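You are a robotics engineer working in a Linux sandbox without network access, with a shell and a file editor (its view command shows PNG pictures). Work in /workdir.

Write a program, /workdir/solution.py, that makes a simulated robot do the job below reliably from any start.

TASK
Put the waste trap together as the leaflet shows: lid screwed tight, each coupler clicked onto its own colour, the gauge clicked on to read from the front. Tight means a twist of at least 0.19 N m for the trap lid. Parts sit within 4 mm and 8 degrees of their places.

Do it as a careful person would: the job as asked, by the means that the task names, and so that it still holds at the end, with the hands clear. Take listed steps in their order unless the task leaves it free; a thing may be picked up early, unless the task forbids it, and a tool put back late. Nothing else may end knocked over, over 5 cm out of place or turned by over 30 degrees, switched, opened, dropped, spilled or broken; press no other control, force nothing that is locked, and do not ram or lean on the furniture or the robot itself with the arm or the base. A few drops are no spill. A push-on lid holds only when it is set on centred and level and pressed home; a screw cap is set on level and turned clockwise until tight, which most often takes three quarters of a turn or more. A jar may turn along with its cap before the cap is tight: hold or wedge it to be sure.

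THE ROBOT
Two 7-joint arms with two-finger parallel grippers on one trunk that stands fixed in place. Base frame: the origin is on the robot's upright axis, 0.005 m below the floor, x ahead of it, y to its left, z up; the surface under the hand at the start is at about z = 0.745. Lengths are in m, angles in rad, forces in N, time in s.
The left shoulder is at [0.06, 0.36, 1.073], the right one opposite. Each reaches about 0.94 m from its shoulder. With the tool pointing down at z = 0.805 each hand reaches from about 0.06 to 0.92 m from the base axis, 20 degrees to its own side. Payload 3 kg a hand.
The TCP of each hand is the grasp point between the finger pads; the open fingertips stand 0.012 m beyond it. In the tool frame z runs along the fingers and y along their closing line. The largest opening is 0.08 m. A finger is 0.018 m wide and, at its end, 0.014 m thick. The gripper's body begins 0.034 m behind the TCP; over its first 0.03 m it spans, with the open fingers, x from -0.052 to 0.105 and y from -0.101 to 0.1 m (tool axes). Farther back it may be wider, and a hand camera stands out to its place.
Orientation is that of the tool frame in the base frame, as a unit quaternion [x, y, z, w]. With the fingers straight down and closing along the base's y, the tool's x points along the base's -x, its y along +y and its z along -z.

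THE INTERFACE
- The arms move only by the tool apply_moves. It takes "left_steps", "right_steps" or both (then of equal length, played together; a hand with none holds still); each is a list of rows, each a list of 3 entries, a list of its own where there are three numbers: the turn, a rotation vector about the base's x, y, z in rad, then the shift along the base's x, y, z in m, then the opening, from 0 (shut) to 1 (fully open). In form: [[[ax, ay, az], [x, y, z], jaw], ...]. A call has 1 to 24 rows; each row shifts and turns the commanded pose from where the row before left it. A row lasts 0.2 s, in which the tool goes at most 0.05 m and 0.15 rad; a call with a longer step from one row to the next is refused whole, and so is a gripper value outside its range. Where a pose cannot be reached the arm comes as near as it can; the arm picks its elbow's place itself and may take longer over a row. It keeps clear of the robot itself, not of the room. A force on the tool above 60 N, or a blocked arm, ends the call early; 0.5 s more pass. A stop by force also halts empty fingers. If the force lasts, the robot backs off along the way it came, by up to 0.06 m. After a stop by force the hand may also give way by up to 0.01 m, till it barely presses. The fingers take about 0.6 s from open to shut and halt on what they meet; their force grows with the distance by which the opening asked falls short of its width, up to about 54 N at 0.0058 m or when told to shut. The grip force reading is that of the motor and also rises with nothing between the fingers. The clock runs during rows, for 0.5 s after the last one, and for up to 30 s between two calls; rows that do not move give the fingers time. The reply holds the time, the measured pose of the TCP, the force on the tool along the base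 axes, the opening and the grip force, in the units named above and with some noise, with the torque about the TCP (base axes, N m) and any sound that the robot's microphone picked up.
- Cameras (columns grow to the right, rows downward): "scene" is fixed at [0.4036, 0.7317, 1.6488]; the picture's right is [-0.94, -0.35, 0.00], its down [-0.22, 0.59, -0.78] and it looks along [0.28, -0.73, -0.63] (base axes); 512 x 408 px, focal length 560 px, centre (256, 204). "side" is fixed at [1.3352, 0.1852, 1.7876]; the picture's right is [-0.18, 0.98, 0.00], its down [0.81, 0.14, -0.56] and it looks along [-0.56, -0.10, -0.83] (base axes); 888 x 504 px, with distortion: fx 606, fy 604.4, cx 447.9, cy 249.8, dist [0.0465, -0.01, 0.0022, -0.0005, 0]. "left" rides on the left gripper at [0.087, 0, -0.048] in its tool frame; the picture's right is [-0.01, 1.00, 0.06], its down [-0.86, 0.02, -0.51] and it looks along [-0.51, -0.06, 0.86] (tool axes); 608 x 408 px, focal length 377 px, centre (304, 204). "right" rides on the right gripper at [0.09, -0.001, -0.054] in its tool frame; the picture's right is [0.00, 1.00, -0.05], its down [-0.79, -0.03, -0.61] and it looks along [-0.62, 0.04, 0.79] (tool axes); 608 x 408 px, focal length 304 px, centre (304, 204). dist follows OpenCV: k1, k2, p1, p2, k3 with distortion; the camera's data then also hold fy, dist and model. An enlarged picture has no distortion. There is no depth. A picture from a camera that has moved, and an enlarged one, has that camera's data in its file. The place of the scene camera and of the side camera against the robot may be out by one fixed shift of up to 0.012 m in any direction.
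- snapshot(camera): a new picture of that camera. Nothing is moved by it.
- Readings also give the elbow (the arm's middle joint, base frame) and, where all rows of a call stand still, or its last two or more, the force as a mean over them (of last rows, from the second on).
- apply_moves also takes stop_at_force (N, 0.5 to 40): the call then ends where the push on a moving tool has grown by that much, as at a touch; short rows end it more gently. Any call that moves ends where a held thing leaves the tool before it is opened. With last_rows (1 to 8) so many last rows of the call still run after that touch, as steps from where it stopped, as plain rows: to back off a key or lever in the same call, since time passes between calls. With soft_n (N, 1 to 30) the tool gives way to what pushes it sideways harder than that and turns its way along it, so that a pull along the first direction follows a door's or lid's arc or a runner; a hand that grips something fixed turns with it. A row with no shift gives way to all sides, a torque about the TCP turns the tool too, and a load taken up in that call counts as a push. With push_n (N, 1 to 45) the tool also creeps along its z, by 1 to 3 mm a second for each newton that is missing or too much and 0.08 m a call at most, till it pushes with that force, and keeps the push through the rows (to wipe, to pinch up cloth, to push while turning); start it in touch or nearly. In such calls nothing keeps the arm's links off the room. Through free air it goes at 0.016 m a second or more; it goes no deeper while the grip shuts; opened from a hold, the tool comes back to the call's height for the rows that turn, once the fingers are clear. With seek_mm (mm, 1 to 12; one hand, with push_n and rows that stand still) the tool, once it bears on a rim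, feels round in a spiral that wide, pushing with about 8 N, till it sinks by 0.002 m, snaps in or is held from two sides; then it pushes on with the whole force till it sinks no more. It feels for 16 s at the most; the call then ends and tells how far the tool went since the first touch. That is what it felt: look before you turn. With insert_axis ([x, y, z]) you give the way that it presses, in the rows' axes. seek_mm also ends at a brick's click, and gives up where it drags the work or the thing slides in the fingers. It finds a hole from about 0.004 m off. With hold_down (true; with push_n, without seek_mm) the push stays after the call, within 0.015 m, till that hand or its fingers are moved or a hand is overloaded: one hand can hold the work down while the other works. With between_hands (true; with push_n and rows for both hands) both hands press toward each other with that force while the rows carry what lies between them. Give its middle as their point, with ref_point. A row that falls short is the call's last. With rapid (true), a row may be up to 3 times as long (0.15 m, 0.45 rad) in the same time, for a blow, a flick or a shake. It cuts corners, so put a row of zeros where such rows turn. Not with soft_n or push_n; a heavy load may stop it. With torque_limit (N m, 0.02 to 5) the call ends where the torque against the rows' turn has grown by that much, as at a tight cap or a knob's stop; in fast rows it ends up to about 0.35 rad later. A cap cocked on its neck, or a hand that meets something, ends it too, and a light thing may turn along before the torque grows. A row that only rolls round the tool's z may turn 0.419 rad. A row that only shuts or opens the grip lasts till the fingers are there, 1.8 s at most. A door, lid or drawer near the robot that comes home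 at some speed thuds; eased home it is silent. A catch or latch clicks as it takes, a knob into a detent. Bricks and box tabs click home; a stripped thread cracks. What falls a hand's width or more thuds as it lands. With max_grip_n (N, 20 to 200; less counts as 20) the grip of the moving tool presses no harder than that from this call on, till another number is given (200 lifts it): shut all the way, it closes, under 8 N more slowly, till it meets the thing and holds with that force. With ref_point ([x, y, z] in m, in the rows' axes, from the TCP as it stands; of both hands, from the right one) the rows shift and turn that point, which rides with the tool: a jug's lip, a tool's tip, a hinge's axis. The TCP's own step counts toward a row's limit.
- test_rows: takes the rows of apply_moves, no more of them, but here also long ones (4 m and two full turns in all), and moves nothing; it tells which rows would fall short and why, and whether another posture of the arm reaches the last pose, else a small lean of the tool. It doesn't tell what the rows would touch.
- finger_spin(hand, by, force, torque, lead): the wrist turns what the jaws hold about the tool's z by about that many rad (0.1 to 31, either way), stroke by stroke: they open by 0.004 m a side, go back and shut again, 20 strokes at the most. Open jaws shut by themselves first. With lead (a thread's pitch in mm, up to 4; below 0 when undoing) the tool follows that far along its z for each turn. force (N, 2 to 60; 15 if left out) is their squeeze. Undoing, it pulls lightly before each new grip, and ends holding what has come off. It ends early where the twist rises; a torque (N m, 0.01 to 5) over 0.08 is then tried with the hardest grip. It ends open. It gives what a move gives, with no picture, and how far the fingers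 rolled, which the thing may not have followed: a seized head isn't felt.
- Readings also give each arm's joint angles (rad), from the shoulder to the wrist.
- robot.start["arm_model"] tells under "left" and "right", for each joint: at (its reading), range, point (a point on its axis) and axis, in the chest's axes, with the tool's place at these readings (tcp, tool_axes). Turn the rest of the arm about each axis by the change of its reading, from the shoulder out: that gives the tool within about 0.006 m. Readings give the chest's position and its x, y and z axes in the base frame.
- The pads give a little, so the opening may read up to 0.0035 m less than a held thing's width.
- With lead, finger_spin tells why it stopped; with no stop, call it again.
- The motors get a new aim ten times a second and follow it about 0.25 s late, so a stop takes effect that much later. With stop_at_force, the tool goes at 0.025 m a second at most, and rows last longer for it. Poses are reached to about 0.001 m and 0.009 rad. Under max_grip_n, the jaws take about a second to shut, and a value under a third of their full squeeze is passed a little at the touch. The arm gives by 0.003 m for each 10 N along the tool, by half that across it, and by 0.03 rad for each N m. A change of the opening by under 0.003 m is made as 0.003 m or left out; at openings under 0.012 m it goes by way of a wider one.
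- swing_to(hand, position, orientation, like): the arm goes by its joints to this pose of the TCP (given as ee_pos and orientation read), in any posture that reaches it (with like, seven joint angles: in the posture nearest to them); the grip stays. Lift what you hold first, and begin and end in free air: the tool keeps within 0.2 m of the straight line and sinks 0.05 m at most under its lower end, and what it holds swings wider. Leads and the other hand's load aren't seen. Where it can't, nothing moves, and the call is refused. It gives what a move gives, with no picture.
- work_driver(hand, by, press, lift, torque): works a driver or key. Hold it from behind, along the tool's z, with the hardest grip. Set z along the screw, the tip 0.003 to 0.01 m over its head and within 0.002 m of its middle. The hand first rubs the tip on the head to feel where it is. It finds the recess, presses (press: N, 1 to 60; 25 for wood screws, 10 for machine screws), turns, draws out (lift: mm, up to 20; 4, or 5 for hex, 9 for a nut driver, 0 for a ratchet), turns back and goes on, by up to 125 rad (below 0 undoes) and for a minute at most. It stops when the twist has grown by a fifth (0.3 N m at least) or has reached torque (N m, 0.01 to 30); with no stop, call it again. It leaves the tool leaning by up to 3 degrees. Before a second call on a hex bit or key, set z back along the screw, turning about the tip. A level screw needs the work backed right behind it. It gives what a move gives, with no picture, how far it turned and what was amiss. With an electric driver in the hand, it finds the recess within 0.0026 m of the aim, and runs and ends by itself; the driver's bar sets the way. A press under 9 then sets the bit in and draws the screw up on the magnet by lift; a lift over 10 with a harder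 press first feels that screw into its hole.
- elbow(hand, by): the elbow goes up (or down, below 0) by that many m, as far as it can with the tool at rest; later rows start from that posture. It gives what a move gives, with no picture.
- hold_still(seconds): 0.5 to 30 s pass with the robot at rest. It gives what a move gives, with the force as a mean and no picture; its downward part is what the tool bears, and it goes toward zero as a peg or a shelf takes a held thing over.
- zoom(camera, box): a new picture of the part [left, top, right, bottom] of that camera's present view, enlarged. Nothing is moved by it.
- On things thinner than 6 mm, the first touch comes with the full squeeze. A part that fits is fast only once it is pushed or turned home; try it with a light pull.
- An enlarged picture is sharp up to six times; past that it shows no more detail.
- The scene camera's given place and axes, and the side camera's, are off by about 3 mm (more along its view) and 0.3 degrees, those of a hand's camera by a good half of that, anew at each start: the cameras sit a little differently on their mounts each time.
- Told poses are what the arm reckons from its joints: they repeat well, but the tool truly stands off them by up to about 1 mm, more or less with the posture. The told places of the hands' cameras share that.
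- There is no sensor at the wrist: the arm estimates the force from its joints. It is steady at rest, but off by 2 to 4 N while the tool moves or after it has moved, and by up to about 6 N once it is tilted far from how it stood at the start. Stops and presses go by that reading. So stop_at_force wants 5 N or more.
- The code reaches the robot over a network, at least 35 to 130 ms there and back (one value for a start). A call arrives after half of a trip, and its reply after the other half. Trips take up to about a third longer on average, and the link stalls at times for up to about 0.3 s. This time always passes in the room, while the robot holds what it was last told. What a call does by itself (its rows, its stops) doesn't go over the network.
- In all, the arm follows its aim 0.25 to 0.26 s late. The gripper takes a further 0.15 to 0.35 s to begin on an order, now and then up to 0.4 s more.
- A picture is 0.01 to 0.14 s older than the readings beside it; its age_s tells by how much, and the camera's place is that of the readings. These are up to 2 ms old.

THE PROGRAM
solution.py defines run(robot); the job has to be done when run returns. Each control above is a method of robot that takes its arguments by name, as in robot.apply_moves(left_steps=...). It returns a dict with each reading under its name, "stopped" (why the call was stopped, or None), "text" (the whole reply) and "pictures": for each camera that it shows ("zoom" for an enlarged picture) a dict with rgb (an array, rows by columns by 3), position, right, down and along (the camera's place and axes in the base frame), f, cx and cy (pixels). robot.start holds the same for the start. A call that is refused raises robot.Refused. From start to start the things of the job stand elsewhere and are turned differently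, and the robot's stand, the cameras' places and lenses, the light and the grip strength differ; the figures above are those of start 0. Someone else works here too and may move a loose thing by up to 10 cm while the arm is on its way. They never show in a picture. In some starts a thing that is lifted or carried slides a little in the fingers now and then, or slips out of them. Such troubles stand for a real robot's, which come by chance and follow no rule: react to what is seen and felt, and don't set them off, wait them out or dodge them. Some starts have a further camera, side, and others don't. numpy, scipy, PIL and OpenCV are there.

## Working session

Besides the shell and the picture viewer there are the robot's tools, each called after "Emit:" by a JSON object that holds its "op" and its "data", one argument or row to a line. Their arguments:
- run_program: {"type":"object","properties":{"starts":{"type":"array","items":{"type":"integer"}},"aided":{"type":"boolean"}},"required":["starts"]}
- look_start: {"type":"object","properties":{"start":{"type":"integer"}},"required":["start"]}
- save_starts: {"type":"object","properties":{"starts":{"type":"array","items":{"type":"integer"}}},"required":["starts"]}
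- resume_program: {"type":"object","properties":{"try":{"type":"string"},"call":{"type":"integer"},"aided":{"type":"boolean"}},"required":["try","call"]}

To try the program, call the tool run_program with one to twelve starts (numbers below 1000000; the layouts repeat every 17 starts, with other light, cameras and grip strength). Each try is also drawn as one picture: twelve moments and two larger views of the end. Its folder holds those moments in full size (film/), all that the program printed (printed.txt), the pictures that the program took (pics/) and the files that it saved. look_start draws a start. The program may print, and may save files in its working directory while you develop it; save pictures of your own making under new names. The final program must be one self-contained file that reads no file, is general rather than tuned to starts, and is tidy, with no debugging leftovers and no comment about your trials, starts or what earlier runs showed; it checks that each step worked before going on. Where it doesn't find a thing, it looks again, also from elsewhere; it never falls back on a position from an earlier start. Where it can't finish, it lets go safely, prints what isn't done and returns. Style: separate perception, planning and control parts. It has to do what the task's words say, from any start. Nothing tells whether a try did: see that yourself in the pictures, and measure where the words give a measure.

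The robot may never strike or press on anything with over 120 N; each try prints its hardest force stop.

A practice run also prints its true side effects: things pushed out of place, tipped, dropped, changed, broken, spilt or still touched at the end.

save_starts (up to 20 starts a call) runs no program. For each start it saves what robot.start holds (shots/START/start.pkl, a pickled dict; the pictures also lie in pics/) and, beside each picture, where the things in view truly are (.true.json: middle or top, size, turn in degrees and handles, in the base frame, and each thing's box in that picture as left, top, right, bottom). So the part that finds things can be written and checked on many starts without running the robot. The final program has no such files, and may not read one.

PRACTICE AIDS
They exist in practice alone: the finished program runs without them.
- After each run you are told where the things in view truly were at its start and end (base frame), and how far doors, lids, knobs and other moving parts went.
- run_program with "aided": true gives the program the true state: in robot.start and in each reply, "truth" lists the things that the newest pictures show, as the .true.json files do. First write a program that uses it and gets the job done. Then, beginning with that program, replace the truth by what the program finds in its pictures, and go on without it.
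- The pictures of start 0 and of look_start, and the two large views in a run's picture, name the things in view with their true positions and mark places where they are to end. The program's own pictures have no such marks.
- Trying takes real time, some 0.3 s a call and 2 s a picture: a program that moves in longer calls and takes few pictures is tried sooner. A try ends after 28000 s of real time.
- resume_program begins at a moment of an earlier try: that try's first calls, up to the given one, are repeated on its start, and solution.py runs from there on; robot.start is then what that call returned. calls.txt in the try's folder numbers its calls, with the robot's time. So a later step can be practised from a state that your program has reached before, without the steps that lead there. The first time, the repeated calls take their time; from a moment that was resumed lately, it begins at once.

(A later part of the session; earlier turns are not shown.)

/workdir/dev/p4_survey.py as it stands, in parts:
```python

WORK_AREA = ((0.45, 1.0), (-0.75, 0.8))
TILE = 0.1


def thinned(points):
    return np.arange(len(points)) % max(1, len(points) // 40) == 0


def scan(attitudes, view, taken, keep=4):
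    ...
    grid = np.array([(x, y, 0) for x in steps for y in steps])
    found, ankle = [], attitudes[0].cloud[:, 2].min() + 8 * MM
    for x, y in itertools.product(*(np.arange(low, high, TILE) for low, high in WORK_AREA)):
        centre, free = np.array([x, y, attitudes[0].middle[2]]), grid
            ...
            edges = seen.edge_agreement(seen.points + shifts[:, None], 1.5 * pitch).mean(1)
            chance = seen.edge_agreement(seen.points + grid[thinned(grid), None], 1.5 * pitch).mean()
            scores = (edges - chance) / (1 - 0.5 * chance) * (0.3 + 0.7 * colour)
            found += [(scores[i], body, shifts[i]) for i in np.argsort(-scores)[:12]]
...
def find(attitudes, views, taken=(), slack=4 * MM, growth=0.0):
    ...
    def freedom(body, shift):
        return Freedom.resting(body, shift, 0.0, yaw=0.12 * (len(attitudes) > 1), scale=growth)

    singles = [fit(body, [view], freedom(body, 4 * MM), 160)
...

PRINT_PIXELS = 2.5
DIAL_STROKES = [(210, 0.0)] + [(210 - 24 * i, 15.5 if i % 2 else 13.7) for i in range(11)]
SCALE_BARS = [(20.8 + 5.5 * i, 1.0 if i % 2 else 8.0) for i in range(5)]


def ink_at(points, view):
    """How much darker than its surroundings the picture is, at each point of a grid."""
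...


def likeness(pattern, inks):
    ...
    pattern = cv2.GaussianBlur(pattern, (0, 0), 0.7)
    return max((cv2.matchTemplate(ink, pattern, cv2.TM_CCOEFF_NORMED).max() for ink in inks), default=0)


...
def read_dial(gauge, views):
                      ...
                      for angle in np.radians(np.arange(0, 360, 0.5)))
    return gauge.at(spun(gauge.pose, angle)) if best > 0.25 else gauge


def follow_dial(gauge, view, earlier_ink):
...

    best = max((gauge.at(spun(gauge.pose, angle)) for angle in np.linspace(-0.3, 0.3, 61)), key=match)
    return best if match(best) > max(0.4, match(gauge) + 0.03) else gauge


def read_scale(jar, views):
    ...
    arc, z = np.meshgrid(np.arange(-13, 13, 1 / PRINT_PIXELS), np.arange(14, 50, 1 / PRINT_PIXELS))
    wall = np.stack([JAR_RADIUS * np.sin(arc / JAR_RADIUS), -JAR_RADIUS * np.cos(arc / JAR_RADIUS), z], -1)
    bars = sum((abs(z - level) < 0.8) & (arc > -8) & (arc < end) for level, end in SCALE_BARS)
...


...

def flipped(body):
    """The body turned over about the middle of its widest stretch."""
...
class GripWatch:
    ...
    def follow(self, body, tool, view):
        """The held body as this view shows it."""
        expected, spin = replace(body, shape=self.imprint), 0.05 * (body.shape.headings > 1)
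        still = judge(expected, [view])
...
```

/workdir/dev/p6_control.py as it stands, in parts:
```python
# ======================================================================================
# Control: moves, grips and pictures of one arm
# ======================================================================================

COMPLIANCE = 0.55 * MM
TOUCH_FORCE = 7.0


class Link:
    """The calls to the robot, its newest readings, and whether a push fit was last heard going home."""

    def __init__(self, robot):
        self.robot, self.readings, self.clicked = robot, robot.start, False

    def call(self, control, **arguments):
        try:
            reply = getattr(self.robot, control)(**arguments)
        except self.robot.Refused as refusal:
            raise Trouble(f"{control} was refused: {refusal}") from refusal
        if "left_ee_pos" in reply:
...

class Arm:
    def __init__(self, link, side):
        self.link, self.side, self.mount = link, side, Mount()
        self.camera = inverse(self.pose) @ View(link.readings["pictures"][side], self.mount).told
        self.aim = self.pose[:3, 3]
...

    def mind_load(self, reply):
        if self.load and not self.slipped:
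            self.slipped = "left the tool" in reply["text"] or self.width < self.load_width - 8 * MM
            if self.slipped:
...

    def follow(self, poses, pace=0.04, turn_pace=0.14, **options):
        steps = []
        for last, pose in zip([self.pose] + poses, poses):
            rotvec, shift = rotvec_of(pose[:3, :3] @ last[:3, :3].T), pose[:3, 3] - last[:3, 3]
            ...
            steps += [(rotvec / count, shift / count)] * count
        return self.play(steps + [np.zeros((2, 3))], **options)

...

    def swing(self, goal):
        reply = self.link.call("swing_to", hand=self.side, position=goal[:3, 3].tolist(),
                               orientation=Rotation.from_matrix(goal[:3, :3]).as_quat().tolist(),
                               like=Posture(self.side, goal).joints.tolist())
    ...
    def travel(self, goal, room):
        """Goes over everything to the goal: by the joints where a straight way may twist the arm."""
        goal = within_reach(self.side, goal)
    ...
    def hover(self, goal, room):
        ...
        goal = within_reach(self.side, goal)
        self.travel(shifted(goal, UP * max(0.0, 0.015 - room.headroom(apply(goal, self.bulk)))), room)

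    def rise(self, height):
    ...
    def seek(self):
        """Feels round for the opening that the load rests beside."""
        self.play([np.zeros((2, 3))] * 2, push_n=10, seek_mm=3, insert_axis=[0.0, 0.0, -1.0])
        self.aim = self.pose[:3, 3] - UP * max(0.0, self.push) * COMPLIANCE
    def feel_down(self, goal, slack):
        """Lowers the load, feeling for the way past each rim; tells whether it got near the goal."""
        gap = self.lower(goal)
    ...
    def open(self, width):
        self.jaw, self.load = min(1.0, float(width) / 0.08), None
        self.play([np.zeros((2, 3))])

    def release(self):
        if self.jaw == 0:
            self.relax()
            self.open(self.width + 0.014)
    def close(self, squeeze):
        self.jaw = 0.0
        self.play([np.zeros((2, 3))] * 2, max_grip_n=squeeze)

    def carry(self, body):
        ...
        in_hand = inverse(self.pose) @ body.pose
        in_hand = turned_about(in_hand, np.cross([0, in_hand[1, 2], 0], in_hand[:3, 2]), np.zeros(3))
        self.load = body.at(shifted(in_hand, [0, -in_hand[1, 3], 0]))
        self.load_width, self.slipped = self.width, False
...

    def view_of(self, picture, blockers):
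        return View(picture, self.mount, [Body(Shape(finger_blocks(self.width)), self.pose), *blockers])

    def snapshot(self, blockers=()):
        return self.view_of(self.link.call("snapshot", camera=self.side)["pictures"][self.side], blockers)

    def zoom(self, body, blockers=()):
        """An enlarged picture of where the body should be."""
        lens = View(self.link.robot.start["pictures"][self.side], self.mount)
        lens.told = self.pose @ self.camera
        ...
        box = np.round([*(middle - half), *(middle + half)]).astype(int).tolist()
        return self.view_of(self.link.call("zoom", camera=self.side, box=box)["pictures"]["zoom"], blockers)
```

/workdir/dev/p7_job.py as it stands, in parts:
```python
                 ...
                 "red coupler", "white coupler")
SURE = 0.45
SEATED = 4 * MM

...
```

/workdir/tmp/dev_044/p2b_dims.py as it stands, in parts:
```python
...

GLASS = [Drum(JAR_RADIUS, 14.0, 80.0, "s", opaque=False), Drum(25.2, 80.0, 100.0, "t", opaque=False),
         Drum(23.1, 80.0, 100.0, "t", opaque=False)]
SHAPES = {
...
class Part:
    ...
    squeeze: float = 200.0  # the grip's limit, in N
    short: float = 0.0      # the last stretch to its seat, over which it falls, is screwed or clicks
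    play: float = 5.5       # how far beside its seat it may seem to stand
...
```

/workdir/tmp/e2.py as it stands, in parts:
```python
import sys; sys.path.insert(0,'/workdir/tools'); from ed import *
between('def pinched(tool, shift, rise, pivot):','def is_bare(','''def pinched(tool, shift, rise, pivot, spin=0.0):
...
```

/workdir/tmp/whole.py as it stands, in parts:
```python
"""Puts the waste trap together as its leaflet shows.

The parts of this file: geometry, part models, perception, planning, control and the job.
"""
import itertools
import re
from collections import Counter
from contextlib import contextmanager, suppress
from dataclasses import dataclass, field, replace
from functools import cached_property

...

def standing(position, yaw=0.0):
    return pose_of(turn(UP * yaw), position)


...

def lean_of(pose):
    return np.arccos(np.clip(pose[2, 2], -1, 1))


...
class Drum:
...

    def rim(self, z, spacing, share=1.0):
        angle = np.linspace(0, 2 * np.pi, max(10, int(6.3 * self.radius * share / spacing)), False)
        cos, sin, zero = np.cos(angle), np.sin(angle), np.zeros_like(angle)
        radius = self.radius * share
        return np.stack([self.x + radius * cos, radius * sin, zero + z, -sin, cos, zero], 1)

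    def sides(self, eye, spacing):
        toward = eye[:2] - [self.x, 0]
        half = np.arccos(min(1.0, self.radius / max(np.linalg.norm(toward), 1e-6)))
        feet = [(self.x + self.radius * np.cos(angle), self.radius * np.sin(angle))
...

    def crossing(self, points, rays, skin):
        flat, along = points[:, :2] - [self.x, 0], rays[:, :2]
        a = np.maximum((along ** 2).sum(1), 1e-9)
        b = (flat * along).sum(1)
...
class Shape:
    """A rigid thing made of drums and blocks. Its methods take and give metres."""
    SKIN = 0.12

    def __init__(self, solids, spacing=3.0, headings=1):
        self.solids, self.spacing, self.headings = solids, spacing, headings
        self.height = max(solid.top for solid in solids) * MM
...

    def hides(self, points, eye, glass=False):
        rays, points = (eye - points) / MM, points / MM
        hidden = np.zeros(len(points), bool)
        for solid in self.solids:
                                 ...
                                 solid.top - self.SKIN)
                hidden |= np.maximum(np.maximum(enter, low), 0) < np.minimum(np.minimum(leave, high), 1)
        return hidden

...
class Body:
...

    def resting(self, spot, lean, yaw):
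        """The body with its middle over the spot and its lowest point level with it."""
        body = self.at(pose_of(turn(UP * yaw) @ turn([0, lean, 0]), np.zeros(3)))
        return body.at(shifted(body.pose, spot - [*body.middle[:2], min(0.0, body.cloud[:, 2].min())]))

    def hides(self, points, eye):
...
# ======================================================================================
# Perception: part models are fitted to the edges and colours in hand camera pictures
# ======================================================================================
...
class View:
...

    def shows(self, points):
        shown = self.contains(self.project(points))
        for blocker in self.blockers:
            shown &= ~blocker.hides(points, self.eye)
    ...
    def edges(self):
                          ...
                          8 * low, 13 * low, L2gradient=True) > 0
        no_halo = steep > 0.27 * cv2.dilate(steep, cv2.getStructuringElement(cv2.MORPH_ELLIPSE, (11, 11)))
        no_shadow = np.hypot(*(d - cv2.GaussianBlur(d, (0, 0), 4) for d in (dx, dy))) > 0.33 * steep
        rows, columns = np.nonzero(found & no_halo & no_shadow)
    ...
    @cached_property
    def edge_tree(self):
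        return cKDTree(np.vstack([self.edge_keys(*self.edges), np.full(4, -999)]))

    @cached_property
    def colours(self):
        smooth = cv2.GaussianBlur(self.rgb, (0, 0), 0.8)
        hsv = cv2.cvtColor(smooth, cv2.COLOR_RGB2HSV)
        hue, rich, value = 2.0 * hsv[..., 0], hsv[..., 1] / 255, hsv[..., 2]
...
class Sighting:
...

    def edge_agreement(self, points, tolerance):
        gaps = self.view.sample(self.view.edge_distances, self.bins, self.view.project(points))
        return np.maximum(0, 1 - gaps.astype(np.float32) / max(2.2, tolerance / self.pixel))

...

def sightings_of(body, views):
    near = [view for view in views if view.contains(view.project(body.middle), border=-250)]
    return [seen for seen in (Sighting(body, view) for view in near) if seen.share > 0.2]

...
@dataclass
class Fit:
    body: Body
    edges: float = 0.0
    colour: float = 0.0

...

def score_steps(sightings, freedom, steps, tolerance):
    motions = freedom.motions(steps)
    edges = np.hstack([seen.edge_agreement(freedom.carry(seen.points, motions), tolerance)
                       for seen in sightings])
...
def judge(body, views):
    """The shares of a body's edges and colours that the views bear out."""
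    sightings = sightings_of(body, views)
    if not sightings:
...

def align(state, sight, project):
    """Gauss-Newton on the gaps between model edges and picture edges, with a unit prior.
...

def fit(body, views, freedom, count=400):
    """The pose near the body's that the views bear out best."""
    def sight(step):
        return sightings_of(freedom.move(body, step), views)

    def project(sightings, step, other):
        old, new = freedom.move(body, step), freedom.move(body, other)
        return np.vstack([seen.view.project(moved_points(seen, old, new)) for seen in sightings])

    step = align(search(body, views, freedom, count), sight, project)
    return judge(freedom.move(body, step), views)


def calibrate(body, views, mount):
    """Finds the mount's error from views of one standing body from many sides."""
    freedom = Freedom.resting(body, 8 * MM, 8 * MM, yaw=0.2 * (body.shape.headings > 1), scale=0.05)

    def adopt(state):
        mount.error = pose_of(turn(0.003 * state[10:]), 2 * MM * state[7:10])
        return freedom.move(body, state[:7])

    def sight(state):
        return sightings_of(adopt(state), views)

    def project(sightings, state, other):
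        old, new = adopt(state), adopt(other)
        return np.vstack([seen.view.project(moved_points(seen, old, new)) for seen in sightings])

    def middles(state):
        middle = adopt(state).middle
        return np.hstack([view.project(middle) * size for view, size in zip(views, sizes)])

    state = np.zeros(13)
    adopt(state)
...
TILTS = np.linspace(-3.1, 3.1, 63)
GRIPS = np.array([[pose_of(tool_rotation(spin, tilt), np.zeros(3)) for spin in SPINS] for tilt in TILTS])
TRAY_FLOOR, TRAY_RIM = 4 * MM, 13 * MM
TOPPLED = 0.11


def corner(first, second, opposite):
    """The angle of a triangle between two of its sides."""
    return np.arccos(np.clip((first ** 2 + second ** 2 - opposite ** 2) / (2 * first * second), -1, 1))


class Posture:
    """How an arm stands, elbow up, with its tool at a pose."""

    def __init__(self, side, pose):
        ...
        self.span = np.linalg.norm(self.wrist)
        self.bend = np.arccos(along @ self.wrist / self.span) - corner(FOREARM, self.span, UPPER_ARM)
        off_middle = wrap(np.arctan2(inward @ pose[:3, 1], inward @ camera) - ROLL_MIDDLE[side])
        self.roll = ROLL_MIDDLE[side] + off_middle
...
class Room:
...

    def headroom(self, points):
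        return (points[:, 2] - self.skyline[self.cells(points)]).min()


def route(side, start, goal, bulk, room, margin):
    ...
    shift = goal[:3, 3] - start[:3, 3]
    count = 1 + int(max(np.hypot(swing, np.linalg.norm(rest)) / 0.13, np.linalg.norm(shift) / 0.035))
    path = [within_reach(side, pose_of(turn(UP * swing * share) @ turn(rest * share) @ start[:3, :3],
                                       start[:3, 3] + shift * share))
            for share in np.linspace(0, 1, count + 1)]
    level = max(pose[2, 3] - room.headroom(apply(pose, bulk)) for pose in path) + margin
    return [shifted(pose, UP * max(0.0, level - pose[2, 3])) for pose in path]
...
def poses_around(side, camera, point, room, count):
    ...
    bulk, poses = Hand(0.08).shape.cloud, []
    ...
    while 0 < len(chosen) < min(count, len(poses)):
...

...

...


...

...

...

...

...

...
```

```bash
cd /workdir; cp -r dev tmp/dev_045pre; cat > tmp/e3.py <<'E'
import sys; sys.path.insert(0,'/workdir/tools'); from ed import *
between('"""Puts the waste trap together','import itertools','''"""Puts the waste trap together as its leaflet shows.

The order is: jar, ball, basket, filter, lid, couplers, gauge. Each part is found by fitting its
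model to pictures of the hand cameras, carried to its seat, felt into place, fastened and checked.
A step that goes wrong is begun anew from how things are then seen to stand.

The parts of this file: geometry, part models, perception, planning, control and the job.
"""
''')
rep('''def standing(position, yaw=0.0):
''','''def standing(position, yaw=0.0):
    """An upright pose."""
''')
rep('''def lean_of(pose):
''','''def lean_of(pose):
    """The angle between the pose's z axis and the vertical."""
''')
# models
rep('''    def rim(self, z, spacing, share=1.0):
        angle = np.linspace(0, 2 * np.pi, max(10, int(6.3 * self.radius * share / spacing)), False)
        cos, sin, zero = np.cos(angle), np.sin(angle), np.zeros_like(angle)
        radius = self.radius * share
''','''    def rim(self, z, spacing, share=1.0):
        """Points with their tangents round the section at this height, shrunk to a share."""
        radius = self.radius * share
        angle = np.linspace(0, 2 * np.pi, max(10, int(6.3 * radius / spacing)), False)
        cos, sin, zero = np.cos(angle), np.sin(angle), np.zeros_like(angle)
''')
rep('''    def sides(self, eye, spacing):
''','''    def sides(self, eye, spacing):
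        """The two lines where the wall ends for an eye at this place."""
''')
rep('''    def crossing(self, points, rays, skin):
        flat,''','''    def crossing(self, points, rays, skin):
        """The stretch of each ray that, seen from above, lies inside by more than the skin."""
        flat,''')
rep('''    """A rigid thing made of drums and blocks. Its methods take and give metres."""
''','''    """A rigid thing made of drums and blocks. Its methods take and give metres.

    spacing is that of its edge points; headings is how many of them a search has to try.
    """
''')
rep('''    def hides(self, points, eye, glass=False):
''','''    def hides(self, points, eye, glass=False):
        """Which points the shape hides from the eye; with glass, clear solids count too."""
''')
rep('''                hidden |= np.maximum(np.maximum(enter, low), 0) < np.minimum(np.minimum(leave, high), 1)
''','''                hidden |= np.maximum(enter, low).clip(min=0) < np.minimum(leave, high).clip(max=1)
''')
rep('''GLASS = [Drum(JAR_RADIUS, 14.0, 80.0, "s", opaque=False), Drum(25.2''','''GLASS = [Drum(JAR_RADIUS, 14.0, 80.0, "s", opaque=False),
         Drum(25.2''')
rep("# the last stretch to its seat, over which it falls, is screwed or clicks","# the last stretch to its seat, where it falls, is screwed or clicks")
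rep('''        return body.at(shifted(body.pose, spot - [*body.middle[:2], min(0.0, body.cloud[:, 2].min())]))
''','''        foot = [*body.middle[:2], min(0.0, body.cloud[:, 2].min())]
        return body.at(shifted(body.pose, spot - foot))
''')
# perception
rep('''    def shows(self, points):
''','''    def shows(self, points):
        """Which points lie in the picture and behind nothing that is known."""
''')
rep('''        no_halo = steep > 0.27 * cv2.dilate(steep, cv2.getStructuringElement(cv2.MORPH_ELLIPSE, (11, 11)))
''','''        disc = cv2.getStructuringElement(cv2.MORPH_ELLIPSE, (11, 11))
        no_halo = steep > 0.27 * cv2.dilate(steep, disc)
''')
rep('''    def edge_tree(self):
''','''    def edge_tree(self):
        """The edge pixels by place and direction, and a far one so that it is never empty."""
''')
rep('''    def colours(self):
''','''    def colours(self):
        """A mask for each of the parts' colours."""
''')
rep('''    def edge_agreement(self, points, tolerance):
''','''    def edge_agreement(self, points, tolerance):
        """From 0 to 1, how near the edge points, if they were here, come to edges of the view."""
''')
rep('''def sightings_of(body, views):
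''','''def sightings_of(body, views):
    """The sightings in those views that show enough of the body."""
''')
rep('''class Fit:
    body: Body
''','''class Fit:
    """A body, and the shares of its edges and colours that the pictures bear out."""
    body: Body
''')
rep('''    """The shares of a body's edges and colours that the views bear out."""
''','''    """How well the views bear out a body just as it stands."""
''')
rep('''def score_steps(sightings, freedom, steps, tolerance):
''','''def score_steps(sightings, freedom, steps, tolerance):
    """How well the views bear out the body after each of these steps."""
''')
between('def align(state, sight, project):','def fit(body','''def improved(state, predict, target):
    """One Gauss-Newton step that takes predict(state) toward the target, with a unit prior."""
    here, axes = predict(state), np.eye(len(state))
    slopes = np.column_stack([(predict(state + 0.01 * axis) - here) / 0.01 for axis in axes])
    return state + np.linalg.solve(slopes.T @ slopes + axes, slopes.T @ (target - here) - state)


def align(state, body_at, views):
    """Improves a state until the edges of body_at(state) lie on those of the views."""
    def across_edges(pixels):
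        return (np.vstack(pixels) * np.vstack(normals)).sum(1)

    def predict(other):
        moved = body_at(other)
        return across_edges([seen.view.project(moved.world(body.local(seen.points)))
                             for seen in sightings])

    for width in (0.7, 0.5, 0.4, 0.3, 0.3, 0.25):
        body, targets, normals = body_at(state), [], []
        sightings = sightings_of(body, views)
        if not sightings:
            break
        for seen in sightings:
            pixels, gaps = seen.nearest_edges()
            trust = 1 / (1 + (gaps / max(2.0, width * MM / seen.pixel)) ** 4)
            weights = trust * seen.pixel / max(0.7 * MM, 2 * seen.pixel)
            targets.append(pixels)
            normals.append(weights[:, None] * seen.normals)
        state = improved(state, predict, across_edges(targets))
    return state


''')
between('def fit(body, views, freedom, count=400):',None,'''def fit(body, views, freedom, count=400):
    """The pose near the body's that the views bear out best."""
    step = align(search(body, views, freedom, count), partial(freedom.move, body), views)
    return judge(freedom.move(body, step), views)


def calibrate(body, views, mount):
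    """Finds the mount's error, and the body's pose and scale, from views from many sides."""
    def adopt(state):
        mount.error = pose_of(turn(0.003 * state[10:]), 2 * MM * state[7:10])
        return freedom.move(body, state[:7])

    def middles(bodies):
        return np.hstack([view.project(each.middle) * weight
                          for view, each, weight in zip(views, bodies, weights)])

    yaw = 0.2 if body.shape.headings > 1 else 0.0
    freedom, state = Freedom.resting(body, 8 * MM, 8 * MM, yaw, scale=0.05), np.zeros(13)
    adopt(state)
    singles = {view: fit(body, [view], freedom) for view in views}
    views = [view for view in views if singles[view].quality > 0.4]
    if len(views) < 4:
        return Fit(body)
    weights = [view.pixel_size(body.middle) / (0.25 * MM) for view in views]
    target = middles(singles[view].body for view in views)
    for _ in range(3):
        state = improved(state, lambda each: middles(itertools.repeat(adopt(each))), target)
    adopt(state)
    state[:7] = search(body, views, freedom, 400)
    return judge(adopt(align(state, adopt, views)), views)


''')
rep("from functools import cached_property","from functools import cached_property, partial")
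# survey
rep('''
WORK_AREA = ((0.45, 1.0), (-0.75, 0.8))
TILE = 0.1


def thinned(points):
''','''# ======================================================================================
# Perception: finding the parts, reading what is printed on them, watching them in the grip
# ======================================================================================

SURE = 0.45  # the quality from which on a fit is believed
WORK_AREA = ((0.45, 1.0), (-0.75, 0.8))
TILE = 0.1
PRINT_PIXELS = 2.5  # per mm
DIAL_STROKES = [(210, 0.0)] + [(210 - 24 * i, 15.5 if i % 2 else 13.7) for i in range(11)]
SCALE_BARS = [(20.8 + 5.5 * i, 1.0 if i % 2 else 8.0) for i in range(5)]


def work_grid(pitch):
    return itertools.product(*(np.arange(low, high, pitch) for low, high in WORK_AREA))


def thinned(points):
    """A mask that leaves some forty of the points."""
''')
rep('''PRINT_PIXELS = 2.5
DIAL_STROKES = [(210, 0.0)] + [(210 - 24 * i, 15.5 if i % 2 else 13.7) for i in range(11)]
SCALE_BARS = [(20.8 + 5.5 * i, 1.0 if i % 2 else 8.0) for i in range(5)]


def ink_at''','def ink_at')
rep("SURE = 0.45\nSEATED","SEATED")
rep('''    for x, y in itertools.product(*(np.arange(low, high, TILE) for low, high in WORK_AREA)):''','''    for x, y in work_grid(TILE):''')
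rep('''            chance = seen.edge_agreement(seen.points + grid[thinned(grid), None], 1.5 * pitch).mean()
''','''            chance = seen.edge_agreement(seen.points + anywhere[:, None], 1.5 * pitch).mean()
''')
rep('''    found, ankle = [], attitudes[0].cloud[:, 2].min() + 8 * MM
''','''    found, anywhere, ankle = [], grid[thinned(grid)], attitudes[0].cloud[:, 2].min() + 8 * MM
''')
rep('''    return max((cv2.matchTemplate(ink, pattern, cv2.TM_CCOEFF_NORMED).max() for ink in inks), default=0)
''','''    matches = [cv2.matchTemplate(ink, pattern, cv2.TM_CCOEFF_NORMED).max() for ink in inks]
    return max(matches, default=0)
''')
rep('''    best = max((gauge.at(spun(gauge.pose, angle)) for angle in np.linspace(-0.3, 0.3, 61)), key=match)
''','''    best = max(map(gauge.spun, np.linspace(-0.3, 0.3, 61)), key=match)
''')
rep('''    def resting(self, spot, lean, yaw):''','''    def spun(self, angle):
        return self.at(spun(self.pose, angle))

    def resting(self, spot, lean, yaw):''')
rep("return gauge.at(spun(gauge.pose, angle)) if best","return gauge.spun(angle) if best")
between('    wall = np.stack([JAR_RADIUS * np.sin','def flipped(','''    angle = arc / JAR_RADIUS
    wall = np.stack([JAR_RADIUS * np.sin(angle), -JAR_RADIUS * np.cos(angle), z], -1) * MM
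    bars = sum((abs(z - level) < 0.8) & (arc > -8) & (arc < end) for level, end in SCALE_BARS)
    pattern = np.uint8(255 * bars[10:-10, 6:-6])
    turns = [jar.spun(quarters * np.pi / 2) for quarters in range(4)]
    scores = [likeness(pattern, [ink_at(each.world(wall), view) for view in views])
              for each in turns]
    return turns[np.argmax(scores)] if max(scores) > 0.45 else jar


def read_ports(lid, views):
    """The lid, turned about its axis so that its red and white ports lie as the views show."""
    lid = max(map(lid.spun, np.linspace(0, np.pi, 45, False)),
              key=lambda each: judge(each, views).edges)
    rings = [lid.world(Drum(8.0, 0, 0, x=x).rim(LID_TOP, 1.0)[:, :3] * MM)
             for x in (-PORT_X, PORT_X)]
    lead = 0.0
    for view in views:
        shown = view.shows(rings[0]) & view.shows(rings[1])
        red, white = (view.sample(view.rgb[None], 0, view.project(ring[shown])) + 10.0
                      for ring in rings)
        lead += (red[:, 0] / red[:, 1] - white[:, 0] / white[:, 1]).sum()
    return lid if lead >= 0 else lid.spun(np.pi)


def refined(body, views, shift=3 * MM, rise=1.5 * MM, lean=0.0):
    """The exact pose of a body that is roughly known."""
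    def fitted(guess):
        yaw = 0.05 if guess.shape.headings > 1 or lean_of(guess.pose) > 0.1 else 0.0
        freedom = Freedom.resting(guess, shift, rise, yaw, lean, 0.005 if len(views) > 1 else 0.0)
        return fit(guess, views, freedom, 800 if lean else 400)

    found = fitted(body)
    if lean_of(body.pose) > 0.5:
        return found
    if body.shape is SHAPES["gauge"]:
        found.body = read_dial(found.body, views)
    if body.shape is SHAPES["lid"]:
        found = fitted(body.at(read_ports(found.body, views).pose))
    return found


''')
rep("expected, spin = replace(body, shape=self.imprint), 0.05 * (body.shape.headings > 1)","expected, spin = replace(body, shape=self.imprint), 0.05 if body.shape.headings > 1 else 0.0")
rep('''        return Freedom.resting(body, shift, 0.0, yaw=0.12 * (len(attitudes) > 1), scale=growth)
''','''        return Freedom.resting(body, shift, 0.0, 0.12 if len(attitudes) > 1 else 0.0, scale=growth)
''')
rep("# Perception: part models are fitted to the edges and colours in hand camera pictures","# Perception: fitting part models to the edges and colours in hand camera pictures")
# planning
rep('''GRIPS = np.array([[pose_of(tool_rotation(spin, tilt), np.zeros(3)) for spin in SPINS] for tilt in TILTS])
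''','''GRIPS = np.array([[pose_of(tool_rotation(spin, tilt), np.zeros(3)) for spin in SPINS]
                  for tilt in TILTS])
''')
rep("TOPPLED = 0.11\n","TOPPLED = 0.11  # the lean from which on a part has to be stood up first\n")
rep('''    return np.arccos(np.clip((first ** 2 + second ** 2 - opposite ** 2) / (2 * first * second), -1, 1))
''','''    cosine = (first ** 2 + second ** 2 - opposite ** 2) / (2 * first * second)
    return np.arccos(np.clip(cosine, -1, 1))
''')
rep('''        self.bend = np.arccos(along @ self.wrist / self.span) - corner(FOREARM, self.span, UPPER_ARM)
''','''        self.bend = np.arccos(along @ unit(self.wrist)) - corner(FOREARM, self.span, UPPER_ARM)
''')
rep('''    count = 1 + int(max(np.hypot(swing, np.linalg.norm(rest)) / 0.13, np.linalg.norm(shift) / 0.035))
    path = [within_reach(side, pose_of(turn(UP * swing * share) @ turn(rest * share) @ start[:3, :3],
                                       start[:3, 3] + shift * share))
            for share in np.linspace(0, 1, count + 1)]
''','''    count = 1 + int(max(np.linalg.norm([swing, *rest]) / 0.13, np.linalg.norm(shift) / 0.035))
    path = []
    for share in np.linspace(0, 1, count + 1):
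        rotation = turn(UP * swing * share) @ turn(rest * share) @ start[:3, :3]
        path.append(within_reach(side, pose_of(rotation, start[:3, 3] + shift * share)))
''')
rep('''    for index, (roll, tilt) in enumerate(itertools.product(np.linspace(-1.6, 1.6, 9), (-0.35, 0, 0.3))):
''','''    attitudes = itertools.product(np.linspace(-1.6, 1.6, 9), (-0.35, 0, 0.3))
    for index, (roll, tilt) in enumerate(attitudes):
''')
rep('''        chosen.append(max(poses, key=lambda pose: min(np.linalg.norm(pose - other) for other in chosen)))
''','''        novelty = [min(np.linalg.norm(pose - other) for other in chosen) for pose in poses]
        chosen.append(poses[np.argmax(novelty)])
''')
rep('''            costs[index] = (2 * max(0.0, 1 - gap / 0.015) ** 2 + room.warning(pose)
                            + 0.3 * max(0.0, 1 - posture.spare / 0.015) + 0.01 * abs(posture.roll)
                            + 2 * (1 + pose[2, 2]) + 0.3 * max(0.0, -pose[2, 0]) + 3 * abs(pose[2, 1]))
''','''            cramped = 2 * max(0.0, 1 - gap / 0.015) ** 2
            strained = 0.3 * max(0.0, 1 - posture.spare / 0.015) + 0.01 * abs(posture.roll)
            tilted = 2 * (1 + pose[2, 2]) + 0.3 * max(0.0, -pose[2, 0]) + 3 * abs(pose[2, 1])
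            costs[index] = cramped + strained + tilted + room.warning(pose)
''')
rep('''    return pose_costs(side, grasps_on(part, body), part, body, room, slant) + part.catches * squareness
''','''    costs = pose_costs(side, grasps_on(part, body), part, body, room, slant)
    return costs + part.catches * squareness
''')
rep('''            transfers.append(replace(first, cost=first.cost + second.cost, stopover=standing(spot, yaw)))
''','''            cost = first.cost + second.cost
            transfers.append(replace(first, cost=cost, stopover=standing(spot, yaw)))
''')
rep('''        poses = [(body.resting(spot, lean + tip, yaw).pose, onward + 4 * tip) for tip in (0, 0.14, 0.26, 0.36)]
''','''        poses = [(body.resting(spot, lean + tip, yaw).pose, onward + 4 * tip)
                 for tip in (0, 0.14, 0.26, 0.36)]
''')
rep('''        return cheapest(join(side, taking[side], putting, False, pose) for side, pose, putting in ends)
''','''        return cheapest(join(side, taking[side], putting, False, pose)
                        for side, pose, putting in ends)
''')
rep('''    spots = [np.array([x, y, level])
             for x, y in itertools.product(*(np.arange(low, high, 0.015) for low, high in WORK_AREA))
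''','''    spots = [np.array([x, y, level]) for x, y in work_grid(0.015)
''')
rep('''def plan_direct(part, body, seat, room):
''','''def plan_direct(part, body, seat, room):
    """The best way to the seat with one grip."""
''')
rep('''    def headroom(self, points):
''','''    def headroom(self, points):
        """How far the points could sink before one of them meets the skyline."""
''')
rep('''    """How an arm stands, elbow up, with its tool at a pose."""''','''    """How an arm stands, elbow up, with its tool at a pose; spare is the reach that is left."""''')
# control
rep('''    """The calls to the robot, its newest readings, and whether a push fit was last heard going home."""''','''    """The calls to the robot, its newest readings, and whether a push fit was heard going home."""''')
rep('''COMPLIANCE = 0.55 * MM
TOUCH_FORCE = 7.0
''','''COMPLIANCE = 0.55 * MM  # how far the aim has to sink for each N
TOUCH_FORCE = 7.0
PAUSE = np.zeros((2, 3))
''')
rep('steps + [np.zeros((2, 3))]','steps + [PAUSE]')
rep('self.play([np.zeros((2, 3))] * 2, push_n','self.play([PAUSE] * 2, push_n')
rep('self.play([np.zeros((2, 3))] * 2, max_grip','self.play([PAUSE] * 2, max_grip')
rep('self.play([np.zeros((2, 3))])','self.play([PAUSE])')
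rep('''class Arm:
''','''class Arm:
    """One arm with its gripper and camera. Its load is the held body, in the tool frame."""

''')
rep('''    def mind_load(self, reply):
''','''    def mind_load(self, reply):
        """Raises trouble once, when the load has left the fingers."""
''')
rep('''    def follow(self, poses, pace=0.04, turn_pace=0.14, **options):
''','''    def follow(self, poses, pace=0.04, turn_pace=0.14, **options):
        """Goes through the poses in steps no longer than the paces; tells why it was stopped."""
''')
rep('''    def swing(self, goal):
''','''    def swing(self, goal):
        """Goes to the goal by the joints, and ends with the elbow up."""
''')
rep('''Goes over everything to the goal: by the joints where a straight way may twist the arm.''','''Goes over everything to the goal; by the joints if a straight way may twist the arm.''')
rep('''        self.travel(shifted(goal, UP * max(0.0, 0.015 - room.headroom(apply(goal, self.bulk)))), room)
''','''        lift = max(0.0, 0.015 - room.headroom(apply(goal, self.bulk)))
        self.travel(shifted(goal, UP * lift), room)
''')
rep('''Lowers the load, feeling for the way past each rim; tells whether it got near the goal.''','''Lowers the load, feeling its way past each rim; tells whether it got near the goal.''')
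rep('''    def release(self):
''','''    def release(self):
        """Eases off, and opens the fingers just wide enough."""
''')
rep('''        in_hand = turned_about(in_hand, np.cross([0, in_hand[1, 2], 0], in_hand[:3, 2]), np.zeros(3))
''','''        squaring = np.cross([0, in_hand[1, 2], 0], in_hand[:3, 2])
        in_hand = turned_about(in_hand, squaring, np.zeros(3))
''')
between('    def view_of(self, picture, blockers):','    def zoom(self','''    def view_of(self, picture, blockers):
        fingers = Body(Shape(finger_blocks(self.width)), self.pose)
        return View(picture, self.mount, [fingers, *blockers])

    def snapshot(self, blockers=()):
        reply = self.link.call("snapshot", camera=self.side)
        return self.view_of(reply["pictures"][self.side], blockers)

''')
rep('''        return self.view_of(self.link.call("zoom", camera=self.side, box=box)["pictures"]["zoom"], blockers)
''','''        reply = self.link.call("zoom", camera=self.side, box=box)
        return self.view_of(reply["pictures"]["zoom"], blockers)
''')
E
python3 tmp/e3.py; awk 'length>100{print FILENAME":"FNR": "$0}' dev/p[1-6]*.py; head -12 dev/p4_survey.py; tail -5 dev/p2b_dims.py
```

```text
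# ======================================================================================
# Perception: finding the parts, reading what is printed on them, watching them in the grip
# ======================================================================================

SURE = 0.45  # the quality from which on a fit is believed
WORK_AREA = ((0.45, 1.0), (-0.75, 0.8))
TILE = 0.1
PRINT_PIXELS = 2.5  # per mm
DIAL_STROKES = [(210, 0.0)] + [(210 - 24 * i, 15.5 if i % 2 else 13.7) for i in range(11)]
SCALE_BARS = [(20.8 + 5.5 * i, 1.0 if i % 2 else 8.0) for i in range(5)]


    Part("gauge", "holder", (POST_X, POST_TOP), entry=9, girth=43, tips=15, short=1, keyed=True,
         fastening="click", crown=(0, 33)),
]
TOPPLED_LEANS = np.radians([20, 54, 72, 88, 106, 163, 180])
```

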